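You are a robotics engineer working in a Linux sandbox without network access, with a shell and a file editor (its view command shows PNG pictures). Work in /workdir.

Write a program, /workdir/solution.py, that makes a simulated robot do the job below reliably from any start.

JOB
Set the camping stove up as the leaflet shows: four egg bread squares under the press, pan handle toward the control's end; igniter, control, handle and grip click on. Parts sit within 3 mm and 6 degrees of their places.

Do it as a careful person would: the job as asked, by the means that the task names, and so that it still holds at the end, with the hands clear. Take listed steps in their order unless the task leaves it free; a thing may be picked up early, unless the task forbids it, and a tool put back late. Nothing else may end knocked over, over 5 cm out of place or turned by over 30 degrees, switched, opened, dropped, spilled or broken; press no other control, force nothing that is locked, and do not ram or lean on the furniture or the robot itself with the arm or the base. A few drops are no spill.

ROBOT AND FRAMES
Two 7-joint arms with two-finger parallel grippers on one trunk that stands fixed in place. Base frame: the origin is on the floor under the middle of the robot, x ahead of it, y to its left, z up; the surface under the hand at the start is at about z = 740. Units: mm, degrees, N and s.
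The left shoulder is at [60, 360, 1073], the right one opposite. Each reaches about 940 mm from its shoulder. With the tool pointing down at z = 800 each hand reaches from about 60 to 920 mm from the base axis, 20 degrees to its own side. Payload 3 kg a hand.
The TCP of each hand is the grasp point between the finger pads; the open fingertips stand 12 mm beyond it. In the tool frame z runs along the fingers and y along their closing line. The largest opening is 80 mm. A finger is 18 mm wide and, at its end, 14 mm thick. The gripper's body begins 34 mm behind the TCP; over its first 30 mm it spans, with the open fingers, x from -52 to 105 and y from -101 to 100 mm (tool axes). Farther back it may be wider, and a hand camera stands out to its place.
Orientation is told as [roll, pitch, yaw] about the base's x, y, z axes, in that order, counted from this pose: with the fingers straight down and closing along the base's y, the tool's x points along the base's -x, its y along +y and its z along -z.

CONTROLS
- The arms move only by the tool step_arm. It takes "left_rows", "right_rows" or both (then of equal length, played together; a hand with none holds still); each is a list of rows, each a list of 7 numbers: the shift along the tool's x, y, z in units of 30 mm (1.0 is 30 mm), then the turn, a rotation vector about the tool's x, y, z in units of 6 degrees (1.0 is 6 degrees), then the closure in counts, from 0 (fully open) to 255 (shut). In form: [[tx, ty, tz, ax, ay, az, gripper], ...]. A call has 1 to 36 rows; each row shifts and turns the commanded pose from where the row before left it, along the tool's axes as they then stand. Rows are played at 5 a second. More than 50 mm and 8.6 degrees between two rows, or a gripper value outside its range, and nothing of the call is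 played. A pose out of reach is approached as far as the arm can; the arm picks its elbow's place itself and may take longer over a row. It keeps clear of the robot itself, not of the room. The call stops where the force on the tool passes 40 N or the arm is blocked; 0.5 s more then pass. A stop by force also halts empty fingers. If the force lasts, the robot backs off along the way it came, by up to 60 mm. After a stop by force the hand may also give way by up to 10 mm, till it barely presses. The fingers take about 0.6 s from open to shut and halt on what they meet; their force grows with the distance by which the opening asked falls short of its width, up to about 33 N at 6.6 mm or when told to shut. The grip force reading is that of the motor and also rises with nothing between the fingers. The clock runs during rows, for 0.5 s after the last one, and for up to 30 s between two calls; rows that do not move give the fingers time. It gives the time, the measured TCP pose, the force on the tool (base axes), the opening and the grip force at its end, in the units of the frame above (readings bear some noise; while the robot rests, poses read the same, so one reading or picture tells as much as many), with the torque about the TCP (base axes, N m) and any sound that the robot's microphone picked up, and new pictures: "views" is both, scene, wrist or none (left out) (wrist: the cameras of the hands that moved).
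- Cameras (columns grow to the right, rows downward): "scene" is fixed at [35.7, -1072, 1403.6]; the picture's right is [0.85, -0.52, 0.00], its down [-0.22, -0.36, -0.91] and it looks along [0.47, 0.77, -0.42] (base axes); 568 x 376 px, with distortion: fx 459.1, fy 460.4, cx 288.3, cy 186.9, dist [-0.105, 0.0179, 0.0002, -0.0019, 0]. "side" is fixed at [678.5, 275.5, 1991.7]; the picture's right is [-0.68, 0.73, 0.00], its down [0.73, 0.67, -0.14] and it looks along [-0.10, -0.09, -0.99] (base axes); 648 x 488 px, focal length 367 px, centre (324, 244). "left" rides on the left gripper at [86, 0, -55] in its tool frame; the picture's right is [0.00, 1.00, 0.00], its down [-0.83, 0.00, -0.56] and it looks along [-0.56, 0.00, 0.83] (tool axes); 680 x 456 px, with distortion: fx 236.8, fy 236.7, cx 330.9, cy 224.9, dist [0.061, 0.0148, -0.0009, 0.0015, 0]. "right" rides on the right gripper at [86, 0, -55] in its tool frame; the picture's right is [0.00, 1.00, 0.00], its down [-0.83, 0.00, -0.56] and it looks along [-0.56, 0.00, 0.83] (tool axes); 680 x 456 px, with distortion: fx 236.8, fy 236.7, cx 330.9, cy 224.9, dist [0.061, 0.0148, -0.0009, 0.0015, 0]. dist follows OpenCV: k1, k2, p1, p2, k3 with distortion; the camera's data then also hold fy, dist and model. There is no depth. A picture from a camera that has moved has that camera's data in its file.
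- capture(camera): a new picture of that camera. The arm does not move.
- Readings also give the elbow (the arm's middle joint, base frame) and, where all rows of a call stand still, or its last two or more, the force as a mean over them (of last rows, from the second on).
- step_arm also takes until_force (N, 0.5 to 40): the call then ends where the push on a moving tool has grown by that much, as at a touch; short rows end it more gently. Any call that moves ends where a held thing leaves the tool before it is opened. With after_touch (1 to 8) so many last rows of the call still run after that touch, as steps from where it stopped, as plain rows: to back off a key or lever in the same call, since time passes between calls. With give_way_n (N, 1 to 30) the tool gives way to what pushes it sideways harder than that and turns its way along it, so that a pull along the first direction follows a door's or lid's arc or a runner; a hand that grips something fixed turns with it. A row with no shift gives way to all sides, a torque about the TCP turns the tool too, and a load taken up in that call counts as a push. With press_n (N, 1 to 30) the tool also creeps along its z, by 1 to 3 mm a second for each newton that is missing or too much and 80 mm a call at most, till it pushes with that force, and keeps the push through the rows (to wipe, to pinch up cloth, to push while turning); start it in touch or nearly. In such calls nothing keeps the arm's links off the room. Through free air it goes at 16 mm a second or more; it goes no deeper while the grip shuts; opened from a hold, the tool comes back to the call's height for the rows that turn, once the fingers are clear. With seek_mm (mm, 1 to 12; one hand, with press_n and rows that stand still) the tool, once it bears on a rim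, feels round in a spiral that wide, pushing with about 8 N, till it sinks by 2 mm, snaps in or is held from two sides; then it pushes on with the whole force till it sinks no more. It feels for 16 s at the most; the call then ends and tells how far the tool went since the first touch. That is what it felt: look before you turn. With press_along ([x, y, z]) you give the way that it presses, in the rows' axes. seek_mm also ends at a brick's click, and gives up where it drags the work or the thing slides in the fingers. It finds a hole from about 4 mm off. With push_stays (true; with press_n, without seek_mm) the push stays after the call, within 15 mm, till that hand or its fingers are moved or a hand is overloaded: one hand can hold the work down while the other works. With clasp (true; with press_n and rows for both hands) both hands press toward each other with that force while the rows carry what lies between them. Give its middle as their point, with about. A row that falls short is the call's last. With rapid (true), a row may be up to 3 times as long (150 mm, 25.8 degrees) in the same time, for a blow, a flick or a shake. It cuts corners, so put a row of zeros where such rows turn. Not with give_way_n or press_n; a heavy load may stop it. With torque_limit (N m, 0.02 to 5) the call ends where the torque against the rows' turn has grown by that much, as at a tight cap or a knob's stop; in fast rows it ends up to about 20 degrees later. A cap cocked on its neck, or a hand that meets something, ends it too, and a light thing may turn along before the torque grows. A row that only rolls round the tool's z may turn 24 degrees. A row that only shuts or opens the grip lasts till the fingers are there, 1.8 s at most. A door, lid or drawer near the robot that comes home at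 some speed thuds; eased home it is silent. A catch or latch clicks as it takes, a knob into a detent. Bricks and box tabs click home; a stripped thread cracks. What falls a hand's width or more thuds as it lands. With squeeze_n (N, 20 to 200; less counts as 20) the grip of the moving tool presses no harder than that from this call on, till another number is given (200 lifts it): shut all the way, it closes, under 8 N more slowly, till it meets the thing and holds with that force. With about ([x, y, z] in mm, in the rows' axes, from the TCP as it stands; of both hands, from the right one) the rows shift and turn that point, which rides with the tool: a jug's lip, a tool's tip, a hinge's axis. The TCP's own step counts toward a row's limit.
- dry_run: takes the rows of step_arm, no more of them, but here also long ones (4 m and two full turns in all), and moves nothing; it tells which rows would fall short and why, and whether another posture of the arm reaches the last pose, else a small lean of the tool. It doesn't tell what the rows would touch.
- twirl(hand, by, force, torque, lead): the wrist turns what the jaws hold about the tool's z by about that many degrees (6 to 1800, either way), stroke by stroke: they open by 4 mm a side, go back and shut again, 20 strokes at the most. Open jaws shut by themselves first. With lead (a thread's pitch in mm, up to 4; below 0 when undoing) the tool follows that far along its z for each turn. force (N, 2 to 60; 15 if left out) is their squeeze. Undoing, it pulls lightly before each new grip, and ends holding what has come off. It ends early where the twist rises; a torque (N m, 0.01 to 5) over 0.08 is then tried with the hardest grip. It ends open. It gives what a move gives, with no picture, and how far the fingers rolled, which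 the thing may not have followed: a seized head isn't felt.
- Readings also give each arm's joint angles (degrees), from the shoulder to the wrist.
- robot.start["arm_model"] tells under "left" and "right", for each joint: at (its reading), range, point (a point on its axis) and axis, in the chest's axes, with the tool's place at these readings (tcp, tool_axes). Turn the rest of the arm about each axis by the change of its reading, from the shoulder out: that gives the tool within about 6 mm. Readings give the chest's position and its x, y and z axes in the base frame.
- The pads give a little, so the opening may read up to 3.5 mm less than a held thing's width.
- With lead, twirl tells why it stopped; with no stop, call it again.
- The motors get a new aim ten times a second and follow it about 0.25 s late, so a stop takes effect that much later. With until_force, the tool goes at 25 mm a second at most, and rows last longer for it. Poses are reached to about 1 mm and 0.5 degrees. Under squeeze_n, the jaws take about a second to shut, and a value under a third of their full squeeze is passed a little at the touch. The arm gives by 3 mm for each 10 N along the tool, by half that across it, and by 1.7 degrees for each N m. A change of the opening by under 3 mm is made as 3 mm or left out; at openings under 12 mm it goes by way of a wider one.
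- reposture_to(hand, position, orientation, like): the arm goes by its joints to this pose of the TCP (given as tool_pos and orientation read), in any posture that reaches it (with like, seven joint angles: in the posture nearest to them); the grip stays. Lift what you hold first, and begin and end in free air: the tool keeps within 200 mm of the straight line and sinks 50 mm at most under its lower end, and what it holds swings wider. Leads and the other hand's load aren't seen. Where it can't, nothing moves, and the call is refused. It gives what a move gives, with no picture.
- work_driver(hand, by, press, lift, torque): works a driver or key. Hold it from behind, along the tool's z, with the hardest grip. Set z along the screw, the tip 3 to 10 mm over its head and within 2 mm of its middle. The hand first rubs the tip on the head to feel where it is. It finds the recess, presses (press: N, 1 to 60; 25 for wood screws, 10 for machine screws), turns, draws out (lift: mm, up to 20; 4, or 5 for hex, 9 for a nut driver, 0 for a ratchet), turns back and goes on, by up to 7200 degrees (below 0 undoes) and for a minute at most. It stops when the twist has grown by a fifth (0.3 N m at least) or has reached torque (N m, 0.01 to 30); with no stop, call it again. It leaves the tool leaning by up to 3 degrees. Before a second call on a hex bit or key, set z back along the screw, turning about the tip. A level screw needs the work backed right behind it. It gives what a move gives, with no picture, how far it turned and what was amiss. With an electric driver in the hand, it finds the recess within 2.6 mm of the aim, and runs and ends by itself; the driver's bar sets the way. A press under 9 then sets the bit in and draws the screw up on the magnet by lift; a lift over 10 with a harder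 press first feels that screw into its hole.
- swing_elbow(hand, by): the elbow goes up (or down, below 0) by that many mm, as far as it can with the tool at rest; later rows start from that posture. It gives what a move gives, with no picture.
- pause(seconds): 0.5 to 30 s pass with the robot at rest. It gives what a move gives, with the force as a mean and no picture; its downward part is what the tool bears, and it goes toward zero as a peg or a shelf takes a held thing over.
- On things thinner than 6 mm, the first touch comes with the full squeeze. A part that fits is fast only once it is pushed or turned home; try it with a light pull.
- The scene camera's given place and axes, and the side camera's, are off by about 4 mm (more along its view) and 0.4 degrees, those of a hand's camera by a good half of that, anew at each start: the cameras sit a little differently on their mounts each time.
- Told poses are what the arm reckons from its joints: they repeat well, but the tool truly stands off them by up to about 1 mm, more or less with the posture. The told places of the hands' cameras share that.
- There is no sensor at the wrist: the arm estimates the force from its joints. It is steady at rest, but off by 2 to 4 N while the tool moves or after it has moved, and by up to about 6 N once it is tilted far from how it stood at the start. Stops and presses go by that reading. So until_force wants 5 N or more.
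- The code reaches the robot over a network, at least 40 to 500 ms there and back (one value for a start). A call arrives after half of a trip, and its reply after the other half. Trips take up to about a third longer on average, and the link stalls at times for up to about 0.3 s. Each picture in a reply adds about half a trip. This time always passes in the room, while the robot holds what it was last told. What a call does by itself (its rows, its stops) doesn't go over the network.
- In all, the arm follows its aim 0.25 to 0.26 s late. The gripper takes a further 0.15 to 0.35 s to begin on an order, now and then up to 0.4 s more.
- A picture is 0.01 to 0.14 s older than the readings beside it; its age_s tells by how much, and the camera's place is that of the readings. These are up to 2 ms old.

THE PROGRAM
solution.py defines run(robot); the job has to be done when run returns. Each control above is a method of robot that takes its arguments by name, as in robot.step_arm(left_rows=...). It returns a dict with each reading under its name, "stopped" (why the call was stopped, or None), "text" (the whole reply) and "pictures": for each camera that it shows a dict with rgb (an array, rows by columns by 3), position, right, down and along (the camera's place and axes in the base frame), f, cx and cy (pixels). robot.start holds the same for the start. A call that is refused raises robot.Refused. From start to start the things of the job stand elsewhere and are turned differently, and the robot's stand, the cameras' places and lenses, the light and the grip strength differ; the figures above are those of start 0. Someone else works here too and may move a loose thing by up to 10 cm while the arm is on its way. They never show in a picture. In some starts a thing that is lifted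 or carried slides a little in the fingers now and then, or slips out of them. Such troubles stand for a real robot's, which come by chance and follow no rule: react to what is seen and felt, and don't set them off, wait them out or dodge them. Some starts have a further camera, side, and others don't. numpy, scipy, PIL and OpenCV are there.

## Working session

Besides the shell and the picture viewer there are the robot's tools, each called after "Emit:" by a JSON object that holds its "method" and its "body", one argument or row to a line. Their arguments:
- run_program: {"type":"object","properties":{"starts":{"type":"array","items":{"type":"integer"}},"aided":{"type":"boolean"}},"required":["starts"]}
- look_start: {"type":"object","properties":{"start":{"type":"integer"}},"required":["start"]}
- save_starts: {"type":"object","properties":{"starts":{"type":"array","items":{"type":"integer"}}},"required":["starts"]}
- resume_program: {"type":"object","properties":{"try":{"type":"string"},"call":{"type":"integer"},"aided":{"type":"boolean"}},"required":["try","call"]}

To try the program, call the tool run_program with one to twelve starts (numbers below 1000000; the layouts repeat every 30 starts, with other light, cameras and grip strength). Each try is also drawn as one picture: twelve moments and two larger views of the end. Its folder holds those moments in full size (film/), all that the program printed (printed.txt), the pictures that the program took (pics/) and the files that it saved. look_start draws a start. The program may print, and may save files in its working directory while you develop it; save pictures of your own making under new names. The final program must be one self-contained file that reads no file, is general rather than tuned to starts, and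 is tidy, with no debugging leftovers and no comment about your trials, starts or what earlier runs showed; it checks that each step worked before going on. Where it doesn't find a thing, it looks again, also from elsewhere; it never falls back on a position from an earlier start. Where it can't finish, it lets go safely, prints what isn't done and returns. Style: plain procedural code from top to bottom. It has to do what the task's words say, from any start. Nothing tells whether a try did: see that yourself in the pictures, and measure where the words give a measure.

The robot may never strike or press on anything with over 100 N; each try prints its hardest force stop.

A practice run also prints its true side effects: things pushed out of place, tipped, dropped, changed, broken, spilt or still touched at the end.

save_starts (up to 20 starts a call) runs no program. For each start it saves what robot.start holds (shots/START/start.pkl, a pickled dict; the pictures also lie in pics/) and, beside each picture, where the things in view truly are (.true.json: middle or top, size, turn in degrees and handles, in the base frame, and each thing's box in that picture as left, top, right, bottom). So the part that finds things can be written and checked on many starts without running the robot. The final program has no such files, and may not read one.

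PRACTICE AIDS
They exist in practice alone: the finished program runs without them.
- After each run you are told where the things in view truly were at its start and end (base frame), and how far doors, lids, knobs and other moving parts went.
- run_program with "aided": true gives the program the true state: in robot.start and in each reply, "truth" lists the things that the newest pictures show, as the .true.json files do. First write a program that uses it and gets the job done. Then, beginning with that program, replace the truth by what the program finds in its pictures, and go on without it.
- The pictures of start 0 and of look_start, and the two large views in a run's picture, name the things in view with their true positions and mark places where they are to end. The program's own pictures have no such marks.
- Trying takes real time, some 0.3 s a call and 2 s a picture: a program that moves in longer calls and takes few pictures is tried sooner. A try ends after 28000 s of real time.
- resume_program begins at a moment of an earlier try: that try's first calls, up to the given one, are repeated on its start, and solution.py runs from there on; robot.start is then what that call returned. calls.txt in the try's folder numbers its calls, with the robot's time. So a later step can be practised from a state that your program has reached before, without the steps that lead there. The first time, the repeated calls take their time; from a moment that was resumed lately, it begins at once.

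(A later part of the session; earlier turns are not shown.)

Emit:
{"method": "run_program", "body": {
  "starts": [87,77,81,82,103,74,75,76,78,79,95,102]
}}

```text
start 87: the simulator could not run this start; take another

start 77: the simulator could not run this start; take another

start 81: the program ran to its end; ended at 1290 s after 622 calls; force stops 0; side effects: none; picture: runs/060_start81/film.png
truly, at the start (base frame, mm): camping stove middle [647.0, -46.0, 778.0], turned -87.0 degrees; drip bowl middle [539.0, 414.0, 747.0], turned -48.0 degrees; burner base middle [429.0, -321.0, 751.0], turned -111.0 degrees; flame ring middle [443.0, -57.0, 745.0], turned -82.0 degrees; flame cover middle [728.0, -230.0, 747.0], turned -1.0 degrees; pot stand middle [837.0, 421.0, 763.0], turned -7.0 degrees; griddle pan middle [622.0, 193.0, 756.0], turned -8.0 degrees; egg bread square middle [802.0, 31.0, 749.0], turned -98.0 degrees; egg bread square middle [795.0, -72.0, 749.0], turned 168.0 degrees; egg bread square middle [847.0, -392.0, 749.0], turned -145.0 degrees; egg bread square middle [804.0, -157.0, 749.0], turned -101.0 degrees; bread press middle [817.0, 252.0, 757.0], turned -96.0 degrees; igniter middle [493.0, 3.0, 747.0], turned 143.0 degrees; gas control middle [639.0, -246.0, 750.0], turned 178.0 degrees; griddle handle middle [410.0, -167.0, 748.0], turned -177.0 degrees; press grip middle [711.0, -350.0, 753.0], turned -85.0 degrees
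truly, at the end (base frame, mm): camping stove middle [647.0, -46.0, 778.0], turned -87.0 degrees; drip bowl middle [640.0, -17.0, 805.0], turned -134.0 degrees; burner base middle [638.0, -16.0, 813.0], turned -137.0 degrees; flame ring middle [639.0, -17.0, 825.0], turned 106.0 degrees; flame cover middle [639.0, -16.0, 833.0], turned 17.0 degrees; pot stand middle [640.0, -17.0, 824.0], turned 92.0 degrees; griddle pan middle [640.0, -34.0, 864.0], turned -87.0 degrees; egg bread square middle [677.0, -54.0, 861.0], turned 93.0 degrees; egg bread square middle [600.0, 18.0, 861.0], turned -177.0 degrees; egg bread square middle [676.0, 22.0, 861.0], turned 93.0 degrees; egg bread square middle [604.0, -56.0, 861.0], turned 3.0 degrees; bread press middle [639.0, -18.0, 887.0], turned -87.0 degrees; igniter middle [599.0, -18.0, 814.0], turned -100.0 degrees; gas control middle [589.0, -137.0, 809.0], turned -88.0 degrees; griddle handle middle [648.0, -169.0, 878.0], turned -87.0 degrees; press grip middle [639.0, -18.0, 905.0], turned 173.0 degrees
igniter: it is no longer where it was
ring: it is no longer where it was
The stove is set up.

start 82: the program ran to its end; ended at 1257 s after 591 calls; force stops 1, the hardest at 40 N; side effects: none; picture: runs/060_start82/film.png
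truly, at the start (base frame, mm): camping stove middle [650.0, 13.0, 778.0], turned -90.0 degrees; drip bowl middle [591.0, 478.0, 747.0], turned -118.0 degrees; burner base middle [795.0, -237.0, 751.0], turned 36.0 degrees; flame ring middle [433.0, -193.0, 745.0], turned 92.0 degrees; flame cover middle [725.0, -333.0, 747.0], turned 20.0 degrees; pot stand middle [867.0, 452.0, 763.0], turned 147.0 degrees; griddle pan middle [626.0, 260.0, 756.0], turned -1.0 degrees; egg bread square middle [802.0, 125.0, 749.0], turned -84.0 degrees; egg bread square middle [808.0, 37.0, 749.0], turned -89.0 degrees; egg bread square middle [804.0, -38.0, 749.0], turned -92.0 degrees; egg bread square middle [802.0, -109.0, 749.0], turned -97.0 degrees; bread press middle [843.0, 256.0, 757.0], turned -79.0 degrees; igniter middle [536.0, -201.0, 747.0], turned 117.0 degrees; gas control middle [599.0, -256.0, 750.0], turned 8.0 degrees; griddle handle middle [478.0, -81.0, 748.0], turned 46.0 degrees; press grip middle [681.0, -194.0, 753.0], turned 52.0 degrees
truly, at the end (base frame, mm): camping stove middle [650.0, 13.0, 778.0], turned -90.0 degrees; drip bowl middle [644.0, 43.0, 805.0], turned -178.0 degrees; burner base middle [643.0, 43.0, 813.0], turned 38.0 degrees; flame ring middle [644.0, 43.0, 825.0], turned 16.0 degrees; flame cover middle [643.0, 44.0, 833.0], turned -100.0 degrees; pot stand middle [644.0, 43.0, 824.0], turned 0.0 degrees; griddle pan middle [644.0, 26.0, 864.0], turned -90.0 degrees; egg bread square middle [606.0, 7.0, 861.0], turned -1.0 degrees; egg bread square middle [680.0, 6.0, 861.0], turned 0.0 degrees; egg bread square middle [605.0, 81.0, 861.0], turned -90.0 degrees; egg bread square middle [680.0, 80.0, 861.0], turned -91.0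 degrees; bread press middle [642.0, 44.0, 887.0], turned 90.0 degrees; igniter middle [603.0, 43.0, 814.0], turned 41.0 degrees; gas control middle [588.0, -75.0, 809.0], turned -89.0 degrees; griddle handle middle [643.0, -109.0, 878.0], turned -90.0 degrees; press grip middle [642.0, 44.0, 905.0], turned 97.0 degrees
bread 4: it is no longer where it was
The stove is set up.

start 103: the simulator could not run this start; take another

start 74: the program ran to its end; ended at 1366 s after 685 calls; force stops 0; side effects: none; picture: runs/060_start74/film.png
truly, at the start (base frame, mm): camping stove middle [634.0, -41.0, 778.0], turned -90.0 degrees; drip bowl middle [575.0, 402.0, 747.0], turned -60.0 degrees; burner base middle [488.0, -356.0, 751.0], turned -15.0 degrees; flame ring middle [481.0, -136.0, 745.0], turned 70.0 degrees; flame cover middle [763.0, -243.0, 747.0], turned 167.0 degrees; pot stand middle [901.0, 451.0, 763.0], turned -35.0 degrees; griddle pan middle [593.0, 177.0, 756.0], turned 180.0 degrees; egg bread square middle [785.0, 80.0, 749.0], turned -75.0 degrees; egg bread square middle [806.0, -4.0, 749.0], turned -99.0 degrees; egg bread square middle [784.0, -81.0, 749.0], turned -89.0 degrees; egg bread square middle [767.0, -386.0, 749.0], turned -95.0 degrees; bread press middle [856.0, 248.0, 757.0], turned 176.0 degrees; igniter middle [582.0, -325.0, 747.0], turned -20.0 degrees; gas control middle [650.0, -222.0, 750.0], turned 118.0 degrees; griddle handle middle [539.0, -237.0, 748.0], turned 157.0 degrees; press grip middle [806.0, -168.0, 753.0], turned 125.0 degrees
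truly, at the end (base frame, mm): camping stove middle [633.0, -41.0, 778.0], turned -90.0 degrees; drip bowl middle [627.0, -11.0, 805.0], turned -151.0 degrees; burner base middle [627.0, -11.0, 813.0], turned -1.0 degrees; flame ring middle [626.0, -11.0, 825.0], turned -155.0 degrees; flame cover middle [627.0, -11.0, 833.0], turned -162.0 degrees; pot stand middle [627.0, -10.0, 824.0], turned 0.0 degrees; griddle pan middle [627.0, -28.0, 864.0], turned -89.0 degrees; egg bread square middle [663.0, 28.0, 861.0], turned 91.0 degrees; egg bread square middle [663.0, -49.0, 861.0], turned 90.0 degrees; egg bread square middle [590.0, -50.0, 861.0], turned -180.0 degrees; egg bread square middle [590.0, 25.0, 861.0], turned -180.0 degrees; bread press middle [626.0, -12.0, 887.0], turned -89.0 degrees; igniter middle [587.0, -11.0, 814.0], turned 161.0 degrees; gas control middle [571.0, -129.0, 809.0], turned -90.0 degrees; griddle handle middle [628.0, -163.0, 878.0], turned -90.0 degrees; press grip middle [626.0, -12.0, 905.0], turned -101.0 degrees
grip: it is no longer in the hand
grip: it did not stay where it was set down
The stove is set up.

start 75: the program did not end by itself; ended at 34 s after 21 calls; force stops 0; side effects: none; picture: runs/060_start75/film.png
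truly, at the start (base frame, mm): camping stove middle [642.0, -40.0, 778.0], turned -90.0 degrees; drip bowl middle [610.0, 426.0, 747.0], turned -9.0 degrees; burner base middle [462.0, 14.0, 751.0], turned -106.0 degrees; flame ring middle [647.0, -262.0, 745.0], turned -69.0 degrees; flame cover middle [789.0, -343.0, 747.0], turned 101.0 degrees; pot stand middle [828.0, 417.0, 763.0], turned -94.0 degrees; griddle pan middle [546.0, 203.0, 756.0], turned -90.0 degrees; egg bread square middle [757.0, 142.0, 749.0], turned -110.0 degrees; egg bread square middle [791.0, 20.0, 749.0], turned -105.0 degrees; egg bread square middle [780.0, -56.0, 749.0], turned -90.0 degrees; egg bread square middle [799.0, -177.0, 749.0], turned -93.0 degrees; bread press middle [909.0, 206.0, 757.0], turned -179.0 degrees; igniter middle [453.0, -297.0, 747.0], turned 143.0 degrees; gas control middle [568.0, -235.0, 750.0], turned -168.0 degrees; griddle handle middle [439.0, -228.0, 748.0], turned 9.0 degrees; press grip middle [724.0, -225.0, 753.0], turned -51.0 degrees
truly, at the end (base frame, mm): camping stove middle [642.0, -40.0, 778.0], turned -90.0 degrees; drip bowl middle [610.0, 426.0, 747.0], turned -9.0 degrees; burner base middle [462.0, 14.0, 751.0], turned -106.0 degrees; flame ring middle [647.0, -262.0, 745.0], turned -69.0 degrees; flame cover middle [789.0, -343.0, 747.0], turned 101.0 degrees; pot stand middle [828.0, 417.0, 763.0], turned -94.0 degrees; griddle pan middle [546.0, 203.0, 756.0], turned -90.0 degrees; egg bread square middle [757.0, 142.0, 749.0], turned -110.0 degrees; egg bread square middle [791.0, 20.0, 749.0], turned -105.0 degrees; egg bread square middle [780.0, -56.0, 749.0], turned -90.0 degrees; egg bread square middle [799.0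, -177.0, 749.0], turned -93.0 degrees; bread press middle [909.0, 206.0, 757.0], turned -179.0 degrees; igniter middle [453.0, -297.0, 747.0], turned 143.0 degrees; gas control middle [568.0, -235.0, 750.0], turned -168.0 degrees; griddle handle middle [439.0, -228.0, 748.0], turned 9.0 degrees; press grip middle [724.0, -225.0, 753.0], turned -51.0 degrees

start 76: the program ran to its end; ended at 1253 s after 553 calls; force stops 0; side effects: none; picture: runs/060_start76/film.png
truly, at the start (base frame, mm): camping stove middle [647.0, -14.0, 778.0], turned -88.0 degrees; drip bowl middle [614.0, 468.0, 747.0], turned 75.0 degrees; burner base middle [582.0, -258.0, 751.0], turned -89.0 degrees; flame ring middle [473.0, 38.0, 745.0], turned -1.0 degrees; flame cover middle [730.0, -331.0, 747.0], turned -11.0 degrees; pot stand middle [871.0, 454.0, 763.0], turned 97.0 degrees; griddle pan middle [533.0, 228.0, 756.0], turned -11.0 degrees; egg bread square middle [796.0, 134.0, 749.0], turned -65.0 degrees; egg bread square middle [799.0, 59.0, 749.0], turned -91.0 degrees; egg bread square middle [792.0, -22.0, 749.0], turned -88.0 degrees; egg bread square middle [797.0, -101.0, 749.0], turned -81.0 degrees; bread press middle [770.0, 276.0, 757.0], turned -78.0 degrees; igniter middle [544.0, -182.0, 747.0], turned 125.0 degrees; gas control middle [766.0, -251.0, 750.0], turned -78.0 degrees; griddle handle middle [691.0, -180.0, 748.0], turned 168.0 degrees; press grip middle [649.0, -271.0, 753.0], turned 119.0 degrees
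truly, at the end (base frame, mm): camping stove middle [647.0, -14.0, 778.0], turned -89.0 degrees; drip bowl middle [640.0, 16.0, 805.0], turned 1.0 degrees; burner base middle [640.0, 16.0, 813.0], turned 2.0 degrees; flame ring middle [639.0, 16.0, 825.0], turned 15.0 degrees; flame cover middle [640.0, 15.0, 833.0], turned -114.0 degrees; pot stand middle [640.0, 15.0, 824.0], turned -178.0 degrees; griddle pan middle [640.0, 0.0, 864.0], turned -88.0 degrees; egg bread square middle [603.0, -23.0, 861.0], turned 2.0 degrees; egg bread square middle [601.0, 52.0, 861.0], turned 92.0 degrees; egg bread square middle [675.0, 55.0, 861.0], turned -178.0 degrees; egg bread square middle [678.0, -19.0, 861.0], turned 2.0 degrees; bread press middle [639.0, 16.0, 887.0], turned -88.0 degrees; igniter middle [599.0, 15.0, 814.0], turned -88.0 degrees; gas control middle [587.0, -104.0, 809.0], turned -89.0 degrees; griddle handle middle [646.0, -135.0, 878.0], turned -88.0 degrees; press grip middle [639.0, 16.0, 905.0], turned -28.0 degrees
The stove is set up.

start 78: the program ran to its end; ended at 1279 s after 599 calls; force stops 0; side effects: none; picture: runs/060_start78/film.png
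truly, at the start (base frame, mm): camping stove middle [560.0, 17.0, 778.0], turned -5.0 degrees; drip bowl middle [659.0, 420.0, 747.0], turned -84.0 degrees; burner base middle [671.0, -147.0, 751.0], turned 73.0 degrees; flame ring middle [593.0, -246.0, 745.0], turned 82.0 degrees; flame cover middle [714.0, -247.0, 747.0], turned 76.0 degrees; pot stand middle [915.0, 477.0, 763.0], turned 148.0 degrees; griddle pan middle [598.0, 226.0, 756.0], turned -2.0 degrees; egg bread square middle [749.0, 180.0, 749.0], turned 30.0 degrees; egg bread square middle [738.0, 36.0, 749.0], turned -92.0 degrees; egg bread square middle [793.0, -89.0, 749.0], turned 179.0 degrees; egg bread square middle [831.0, -214.0, 749.0], turned 130.0 degrees; bread press middle [919.0, 268.0, 757.0], turned -153.0 degrees; igniter middle [394.0, -167.0, 747.0], turned -88.0 degrees; gas control middle [816.0, -3.0, 750.0], turned 77.0 degrees; griddle handle middle [503.0, -124.0, 748.0], turned -177.0 degrees; press grip middle [824.0, -307.0, 753.0], turned -159.0 degrees
truly, at the end (base frame, mm): camping stove middle [560.0, 17.0, 778.0], turned -5.0 degrees; drip bowl middle [530.0, 13.0, 805.0], turned -118.0 degrees; burner base middle [530.0, 13.0, 813.0], turned -23.0 degrees; flame ring middle [531.0, 13.0, 825.0], turned 152.0 degrees; flame cover middle [530.0, 14.0, 833.0], turned 102.0 degrees; pot stand middle [531.0, 13.0, 824.0], turned -95.0 degrees; griddle pan middle [546.0, 11.0, 864.0], turned -5.0 degrees; egg bread square middle [488.0, -21.0, 861.0], turned 174.0 degrees; egg bread square middle [569.0, 45.0, 861.0], turned -95.0 degrees; egg bread square middle [564.0, -29.0, 861.0], turned 85.0 degrees; egg bread square middle [496.0, 53.0, 861.0], turned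 85.0 degrees; bread press middle [529.0, 12.0, 887.0], turned -95.0 degrees; igniter middle [526.0, -27.0, 814.0], turned -93.0 degrees; gas control middle [643.0, -52.0, 809.0], turned -5.0 degrees; griddle handle middle [680.0, -1.0, 878.0], turned -5.0 degrees; press grip middle [529.0, 12.0, 905.0], turned -60.0 degrees
bread 1: it is no longer where it was
The stove is set up.

start 79: the program ran to its end; ended at 1056 s after 543 calls; force stops 0; side effects: none; picture: runs/060_start79/film.png
truly, at the start (base frame, mm): camping stove middle [619.0, 67.0, 778.0], turned -87.0 degrees; drip bowl middle [538.0, 516.0, 747.0], turned -144.0 degrees; burner base middle [578.0, -194.0, 751.0], turned -89.0 degrees; flame ring middle [865.0, -268.0, 745.0], turned 5.0 degrees; flame cover middle [477.0, -154.0, 747.0], turned 164.0 degrees; pot stand middle [880.0, 510.0, 763.0], turned -33.0 degrees; griddle pan middle [571.0, 290.0, 756.0], turned -2.0 degrees; egg bread square middle [775.0, 177.0, 749.0], turned -72.0 degrees; egg bread square middle [584.0, -113.0, 749.0], turned 6.0 degrees; egg bread square middle [755.0, -266.0, 749.0], turned -80.0 degrees; egg bread square middle [691.0, -121.0, 749.0], turned -29.0 degrees; bread press middle [764.0, 308.0, 757.0], turned -93.0 degrees; igniter middle [500.0, -247.0, 747.0], turned -142.0 degrees; gas control middle [792.0, -58.0, 750.0], turned 142.0 degrees; griddle handle middle [430.0, 84.0, 748.0], turned 108.0 degrees; press grip middle [668.0, -235.0, 753.0], turned -157.0 degrees
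truly, at the end (base frame, mm): camping stove middle [619.0, 66.0, 778.0], turned -87.0 degrees; drip bowl middle [611.0, 95.0, 805.0], turned 161.0 degrees; burner base middle [611.0, 96.0, 813.0], turned -132.0 degrees; flame ring middle [611.0, 96.0, 825.0], turned 68.0 degrees; flame cover middle [612.0, 96.0, 833.0], turned 106.0 degrees; pot stand middle [611.0, 96.0, 824.0], turned 92.0 degrees; griddle pan middle [613.0, 80.0, 864.0], turned -87.0 degrees; egg bread square middle [576.0, 57.0, 861.0], turned 3.0 degrees; egg bread square middle [646.0, 136.0, 861.0], turned 93.0 degrees; egg bread square middle [573.0, 132.0, 861.0], turned -177.0 degrees; egg bread square middle [651.0, 61.0, 861.0], turned 3.0 degrees; bread press middle [612.0, 97.0, 887.0], turned -87.0 degrees; igniter middle [571.0, 94.0, 814.0], turned -13.0 degrees; gas control middle [562.0, -24.0, 809.0], turned -87.0 degrees; griddle handle middle [620.0, -55.0, 878.0], turned -87.0 degrees; press grip middle [612.0, 97.0, 905.0], turned 86.0 degrees
The stove is set up.

start 95: the simulator could not run this start; take another

start 102: the simulator could not run this start; take another
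```

```bash
cd /workdir
ls -la runs/060_start75 runs/060_start75/pics runs/060_start87 runs/060_start95 2>&1 | head -60; cat runs/060_start75/printed.txt; tail -3 runs/060_start75/calls.txt; free -m; df -h /workdir /tmp | cat; du -sh runs tmp keep; ps aux --sort=-rss | head -6 | cut -c1-160; cat /sys/fs/cgroup/memory.max /sys/fs/cgroup/memory.peak /sys/fs/cgroup/memory.events 2>/dev/null
```

```text
runs/060_start75:
total 1448
drwxr-xr-x   4 agent agent    4096 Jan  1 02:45 .
drwxr-xr-x 159 agent agent    4096 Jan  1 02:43 ..
-rw-r--r--   1 agent agent     378 Jan  1  1970 calls.txt
drwxr-xr-x   2 agent agent    4096 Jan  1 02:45 film
-rw-r--r--   1 agent agent 1359365 Jan  1  1970 film.png
drwxr-xr-x   2 agent agent    4096 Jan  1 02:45 pics
-rw-r--r--   1 agent agent       0 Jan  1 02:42 printed.txt
-rw-r--r--   1 agent agent   98443 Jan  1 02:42 solution.py

runs/060_start75/pics:
total 4896
drwxr-xr-x 2 agent agent   4096 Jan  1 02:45 .
drwxr-xr-x 4 agent agent   4096 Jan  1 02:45 ..
-rw-r--r-- 1 agent agent    270 Jan  1  1970 000_left.json
-rw-r--r-- 1 agent agent 499677 Jan  1  1970 000_left.png
-rw-r--r-- 1 agent agent    269 Jan  1  1970 000_right.json
-rw-r--r-- 1 agent agent 426613 Jan  1  1970 000_right.png
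-rw-r--r-- 1 agent agent    274 Jan  1  1970 000_scene.json
-rw-r--r-- 1 agent agent 303929 Jan  1  1970 000_scene.png
-rw-r--r-- 1 agent agent    195 Jan  1  1970 000_side.json
-rw-r--r-- 1 agent agent 493966 Jan  1  1970 000_side.png
-rw-r--r-- 1 agent agent    270 Jan  1  1970 006_left.json
-rw-r--r-- 1 agent agent 482915 Jan  1  1970 006_left.png
-rw-r--r-- 1 agent agent    271 Jan  1  1970 009_left.json
-rw-r--r-- 1 agent agent 494430 Jan  1  1970 009_left.png
-rw-r--r-- 1 agent agent    269 Jan  1  1970 011_left.json
-rw-r--r-- 1 agent agent 495730 Jan  1  1970 011_left.png
-rw-r--r-- 1 agent agent    269 Jan  1  1970 014_left.json
-rw-r--r-- 1 agent agent 488939 Jan  1  1970 014_left.png
-rw-r--r-- 1 agent agent    271 Jan  1  1970 022_right.json
-rw-r--r-- 1 agent agent 393901 Jan  1  1970 022_right.png
-rw-r--r-- 1 agent agent    271 Jan  1  1970 024_right.json
-rw-r--r-- 1 agent agent 431405 Jan  1  1970 024_right.png
-rw-r--r-- 1 agent agent    269 Jan  1  1970 027_right.json
-rw-r--r-- 1 agent agent 422165 Jan  1  1970 027_right.png

runs/060_start87:
total 116
drwxr-xr-x   4 agent agent  4096 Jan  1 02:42 .
drwxr-xr-x 159 agent agent  4096 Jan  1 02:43 ..
drwxr-xr-x   2 agent agent  4096 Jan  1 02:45 .link
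drwxr-xr-x   2 agent agent  4096 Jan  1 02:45 pics
-rw-r--r--   1 agent agent     0 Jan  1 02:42 printed.txt
-rw-r--r--   1 agent agent 98443 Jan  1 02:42 solution.py

runs/060_start95:
total 116
drwxr-xr-x   4 agent agent  4096 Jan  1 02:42 .
drwxr-xr-x 159 agent agent  4096 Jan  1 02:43 ..
drwxr-xr-x   2 agent agent  4096 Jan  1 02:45 .link
drwxr-xr-x   2 agent agent  4096 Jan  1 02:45 pics
-rw-r--r--   1 agent agent     0 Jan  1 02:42 printed.txt
-rw-r--r--   1 agent agent 98443 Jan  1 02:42 solution.py
19 30.9 s capture
20 33.6 s step_arm
21 33.8 s capture
               total        used        free      shared  buff/cache   available
Mem:            3984         383        3565          13         275        3601
Swap:              0           0           0
Filesystem      Size  Used Avail Use% Mounted on
/dev/vda        252G  7.7G   74G  10% /
/dev/vda        252G  7.7G   74G  10% /
6.1G	runs
95M	tmp
1.8M	keep
USER       PID %CPU %MEM    VSZ   RSS TTY      STAT START   TIME COMMAND
root         1  0.3  0.3  68208 15120 ?        S<Ll  2026   8:20 /process_api --firecracker-init --addr 0.0.0.0:2024 --max-ws-buffer-size 32768 --block-local-co
agent    18479  0.0  0.1   7112  4224 ?        R    03:21   0:00 ps aux --sort=-rss
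agent    18466  0.0  0.0   6036  3272 ?        S    03:21   0:00 bash /dev/fd/3
agent    18481  0.0  0.0   7696  3272 ?        S    03:21   0:00 cut -c1-160
```

```bash
cd /workdir; python3 dev/judge.py <<'E'
81 stove 647 -46 778 -87; bowl 640 -17 805 -134; base 638 -16 813 -137; ring 639 -17 825 106; cover 639 -16 833 17; stand 640 -17 824 92; pan 640 -34 864 -87; bread 677 -54 861 93; bread 600 18 861 -177; bread 676 22 861 93; bread 604 -56 861 3; press 639 -18 887 -87; igniter 599 -18 814 -100; control 589 -137 809 -88; handle 648 -169 878 -87; grip 639 -18 905 173
82 stove 650 13 778 -90; bowl 644 43 805 -178; base 643 43 813 38; ring 644 43 825 16; cover 643 44 833 -100; stand 644 43 824 0; pan 644 26 864 -90; bread 606 7 861 -1; bread 680 6 861 0; bread 605 81 861 -90; bread 680 80 861 -91; press 642 44 887 90; igniter 603 43 814 41; control 588 -75 809 -89; handle 643 -109 878 -90; grip 642 44 905 97
74 stove 633 -41 778 -90; bowl 627 -11 805 -151; base 627 -11 813 -1; ring 626 -11 825 -155; cover 627 -11 833 -162; stand 627 -10 824 0; pan 627 -28 864 -89; bread 663 28 861 91; bread 663 -49 861 90; bread 590 -50 861 -180; bread 590 25 861 -180; press 626 -12 887 -89; igniter 587 -11 814 161; control 571 -129 809 -90; handle 628 -163 878 -90; grip 626 -12 905 -101
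76 stove 647 -14 778 -89; bowl 640 16 805 1; base 640 16 813 2; ring 639 16 825 15; cover 640 15 833 -114; stand 640 15 824 -178; pan 640 0 864 -88; bread 603 -23 861 2; bread 601 52 861 92; bread 675 55 861 -178; bread 678 -19 861 2; press 639 16 887 -88; igniter 599 15 814 -88; control 587 -104 809 -89; handle 646 -135 878 -88; grip 639 16 905 -28
78 stove 560 17 778 -5; bowl 530 13 805 -118; base 530 13 813 -23; ring 531 13 825 152; cover 530 14 833 102; stand 531 13 824 -95; pan 546 11 864 -5; bread 488 -21 861 174; bread 569 45 861 -95; bread 564 -29 861 85; bread 496 53 861 85; press 529 12 887 -95; igniter 526 -27 814 -93; control 643 -52 809 -5; handle 680 -1 878 -5; grip 529 12 905 -60
79 stove 619 66 778 -87; bowl 611 95 805 161; base 611 96 813 -132; ring 611 96 825 68; cover 612 96 833 106; stand 611 96 824 92; pan 613 80 864 -87; bread 576 57 861 3; bread 646 136 861 93; bread 573 132 861 -177; bread 651 61 861 3; press 612 97 887 -87; igniter 571 94 814 -13; control 562 -24 809 -87; handle 620 -55 878 -87; grip 612 97 905 86
E
```

```text
81 bowl 1.7, base 0.6, ring 0.8, cover 0.7, stand 1.7/-1, pan 1.3/0, bread 2.2/0, bread 1.6/0, bread 2.3/0, bread 1.1/0, press 1.7/0, igniter 0.7, control 0.7/-1, handle 2.1/0, grip 1.7
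82 bowl 1.0, base 0.0, ring 1.0, cover 1.0, stand 1.0/0, pan 1.1/0, bread 1.7/-1, bread 0.8/0, bread 0.6/0, bread 0.8/-1, press 1.4/0, igniter 0.0, control 0.0/1, handle 0.5/0, grip 1.4
74 bowl 1.0, base 1.0, ring 0.0, cover 1.0, stand 1.4/0, pan 0.9/1, bread 1.5/1, bread 0.7/0, bread 2.1/0, bread 2.3/0, press 1.0/1, igniter 1.0, control 0.0/0, handle 2.1/0, grip 1.0
76 bowl 0.5, base 0.5, ring 0.5, cover 1.0, stand 1.0/1, pan 0.6/1, bread 0.8/1, bread 0.8/1, bread 1.7/1, bread 2.1/1, press 0.5/1, igniter 0.5, control 1.0/0, handle 3.0/1, grip 0.5
78 bowl 0.6, base 0.6, ring 1.5, cover 1.4, stand 1.5/0, pan 0.2/0, bread 0.9/-1, bread 2.2/0, bread 1.0/0, bread 0.8/0, press 0.8/0, igniter 0.2, control 0.9/0, handle 0.6/0, grip 0.8
79 bowl 0.8, base 0.7, ring 0.7, cover 1.6, stand 0.7/-1, pan 1.9/0, bread 1.5/0, bread 0.9/0, bread 2.2/0, bread 1.4/0, press 2.1/0, igniter 0.7, control 1.2/0, handle 1.8/0, grip 2.1
```

```bash
cd /workdir; ls; cat tmp/rb.py; free -m; ls | head -50; ls runs 2>/dev/null | tail -20
```

```text
dev
keep
pics
runs
shots
show_truth.py
solution.py
src
start0
tmp
# rebuild the world of an unaided run at the survey that begins with capture call c
exec(open('/workdir/dev/off.py').read())
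MOUNT=pose(LENS,np.c_[[0,1,0],[-.82646,0,-.563],[-.563,0,.82646]])
def pic(f):
    j=json.load(open(f[:-4]+'.json')); j['rgb']=cv2.imread(f)[:,:,::-1].copy(); j.setdefault('fy',j['f'])
    return j,pose(j['position'],np.c_[j['right'],j['down'],j['along']])@inverse(MOUNT)
def rebuild(run):
    global FS,CAPS
    d=f'/workdir/runs/{run}'; W['lens']={}
    FS=[f for f in sorted(glob.glob(d+'/pics/*.png'),key=lambda f:int(f.split('/')[-1].split('_')[0])) if not f.split('/')[-1].startswith('000')]
    CAPS=[int(l.split()[0]) for l in open(d+'/calls.txt') if 'capture' in l]
    for h in SIDE:
        j,T=pic(next(f for f in FS if f.endswith(h+'.png'))); calibrate(h,j,T,79.9)
    W.update(things={},fitted=[],load=None,shoulder={h:vec(60,360*SIDE[h],1073) for h in SIDE},room=np.full(MAP.shape[:2],TABLE,np.float32))
def views_at(c,n=7,gap=79.9):
    out=[]
    for f in FS[CAPS.index(c):][:n]:
        j,T=pic(f); out.append(make_view(j,f.split('_')[-1][:-4],T,gap)); add_tones(out[-1])
    return out
def resurvey(c):
    global look_round
    queue=views_at(c,13); look_round=lambda o:[queue.pop(0) for _ in range(sum(map(len,o.values())))]
    survey()
def fitted_upto(last):
    for n in SEATS:
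        W['things'][n]=seat(n); W['fitted'].append(n)
        if n==last: break
def show(): print('; '.join(f'{n} {T[:3,3].round()} y{heading(T[:3,0]):.0f} t{tilt(T):.0f}' for n,T in W['things'].items() if n not in W['fitted'][1:]))
               total        used        free      shared  buff/cache   available
Mem:            3984         385        3524          13         314        3599
Swap:              0           0           0
dev
keep
pics
runs
shots
show_truth.py
solution.py
src
start0
tmp
057_start56
057_start57
057_start58
057_start59
057_start71
057_start73
058_start58
059_start58
060_start102
060_start103
060_start74
060_start75
060_start76
060_start77
060_start78
060_start79
060_start81
060_start82
060_start87
060_start95
```

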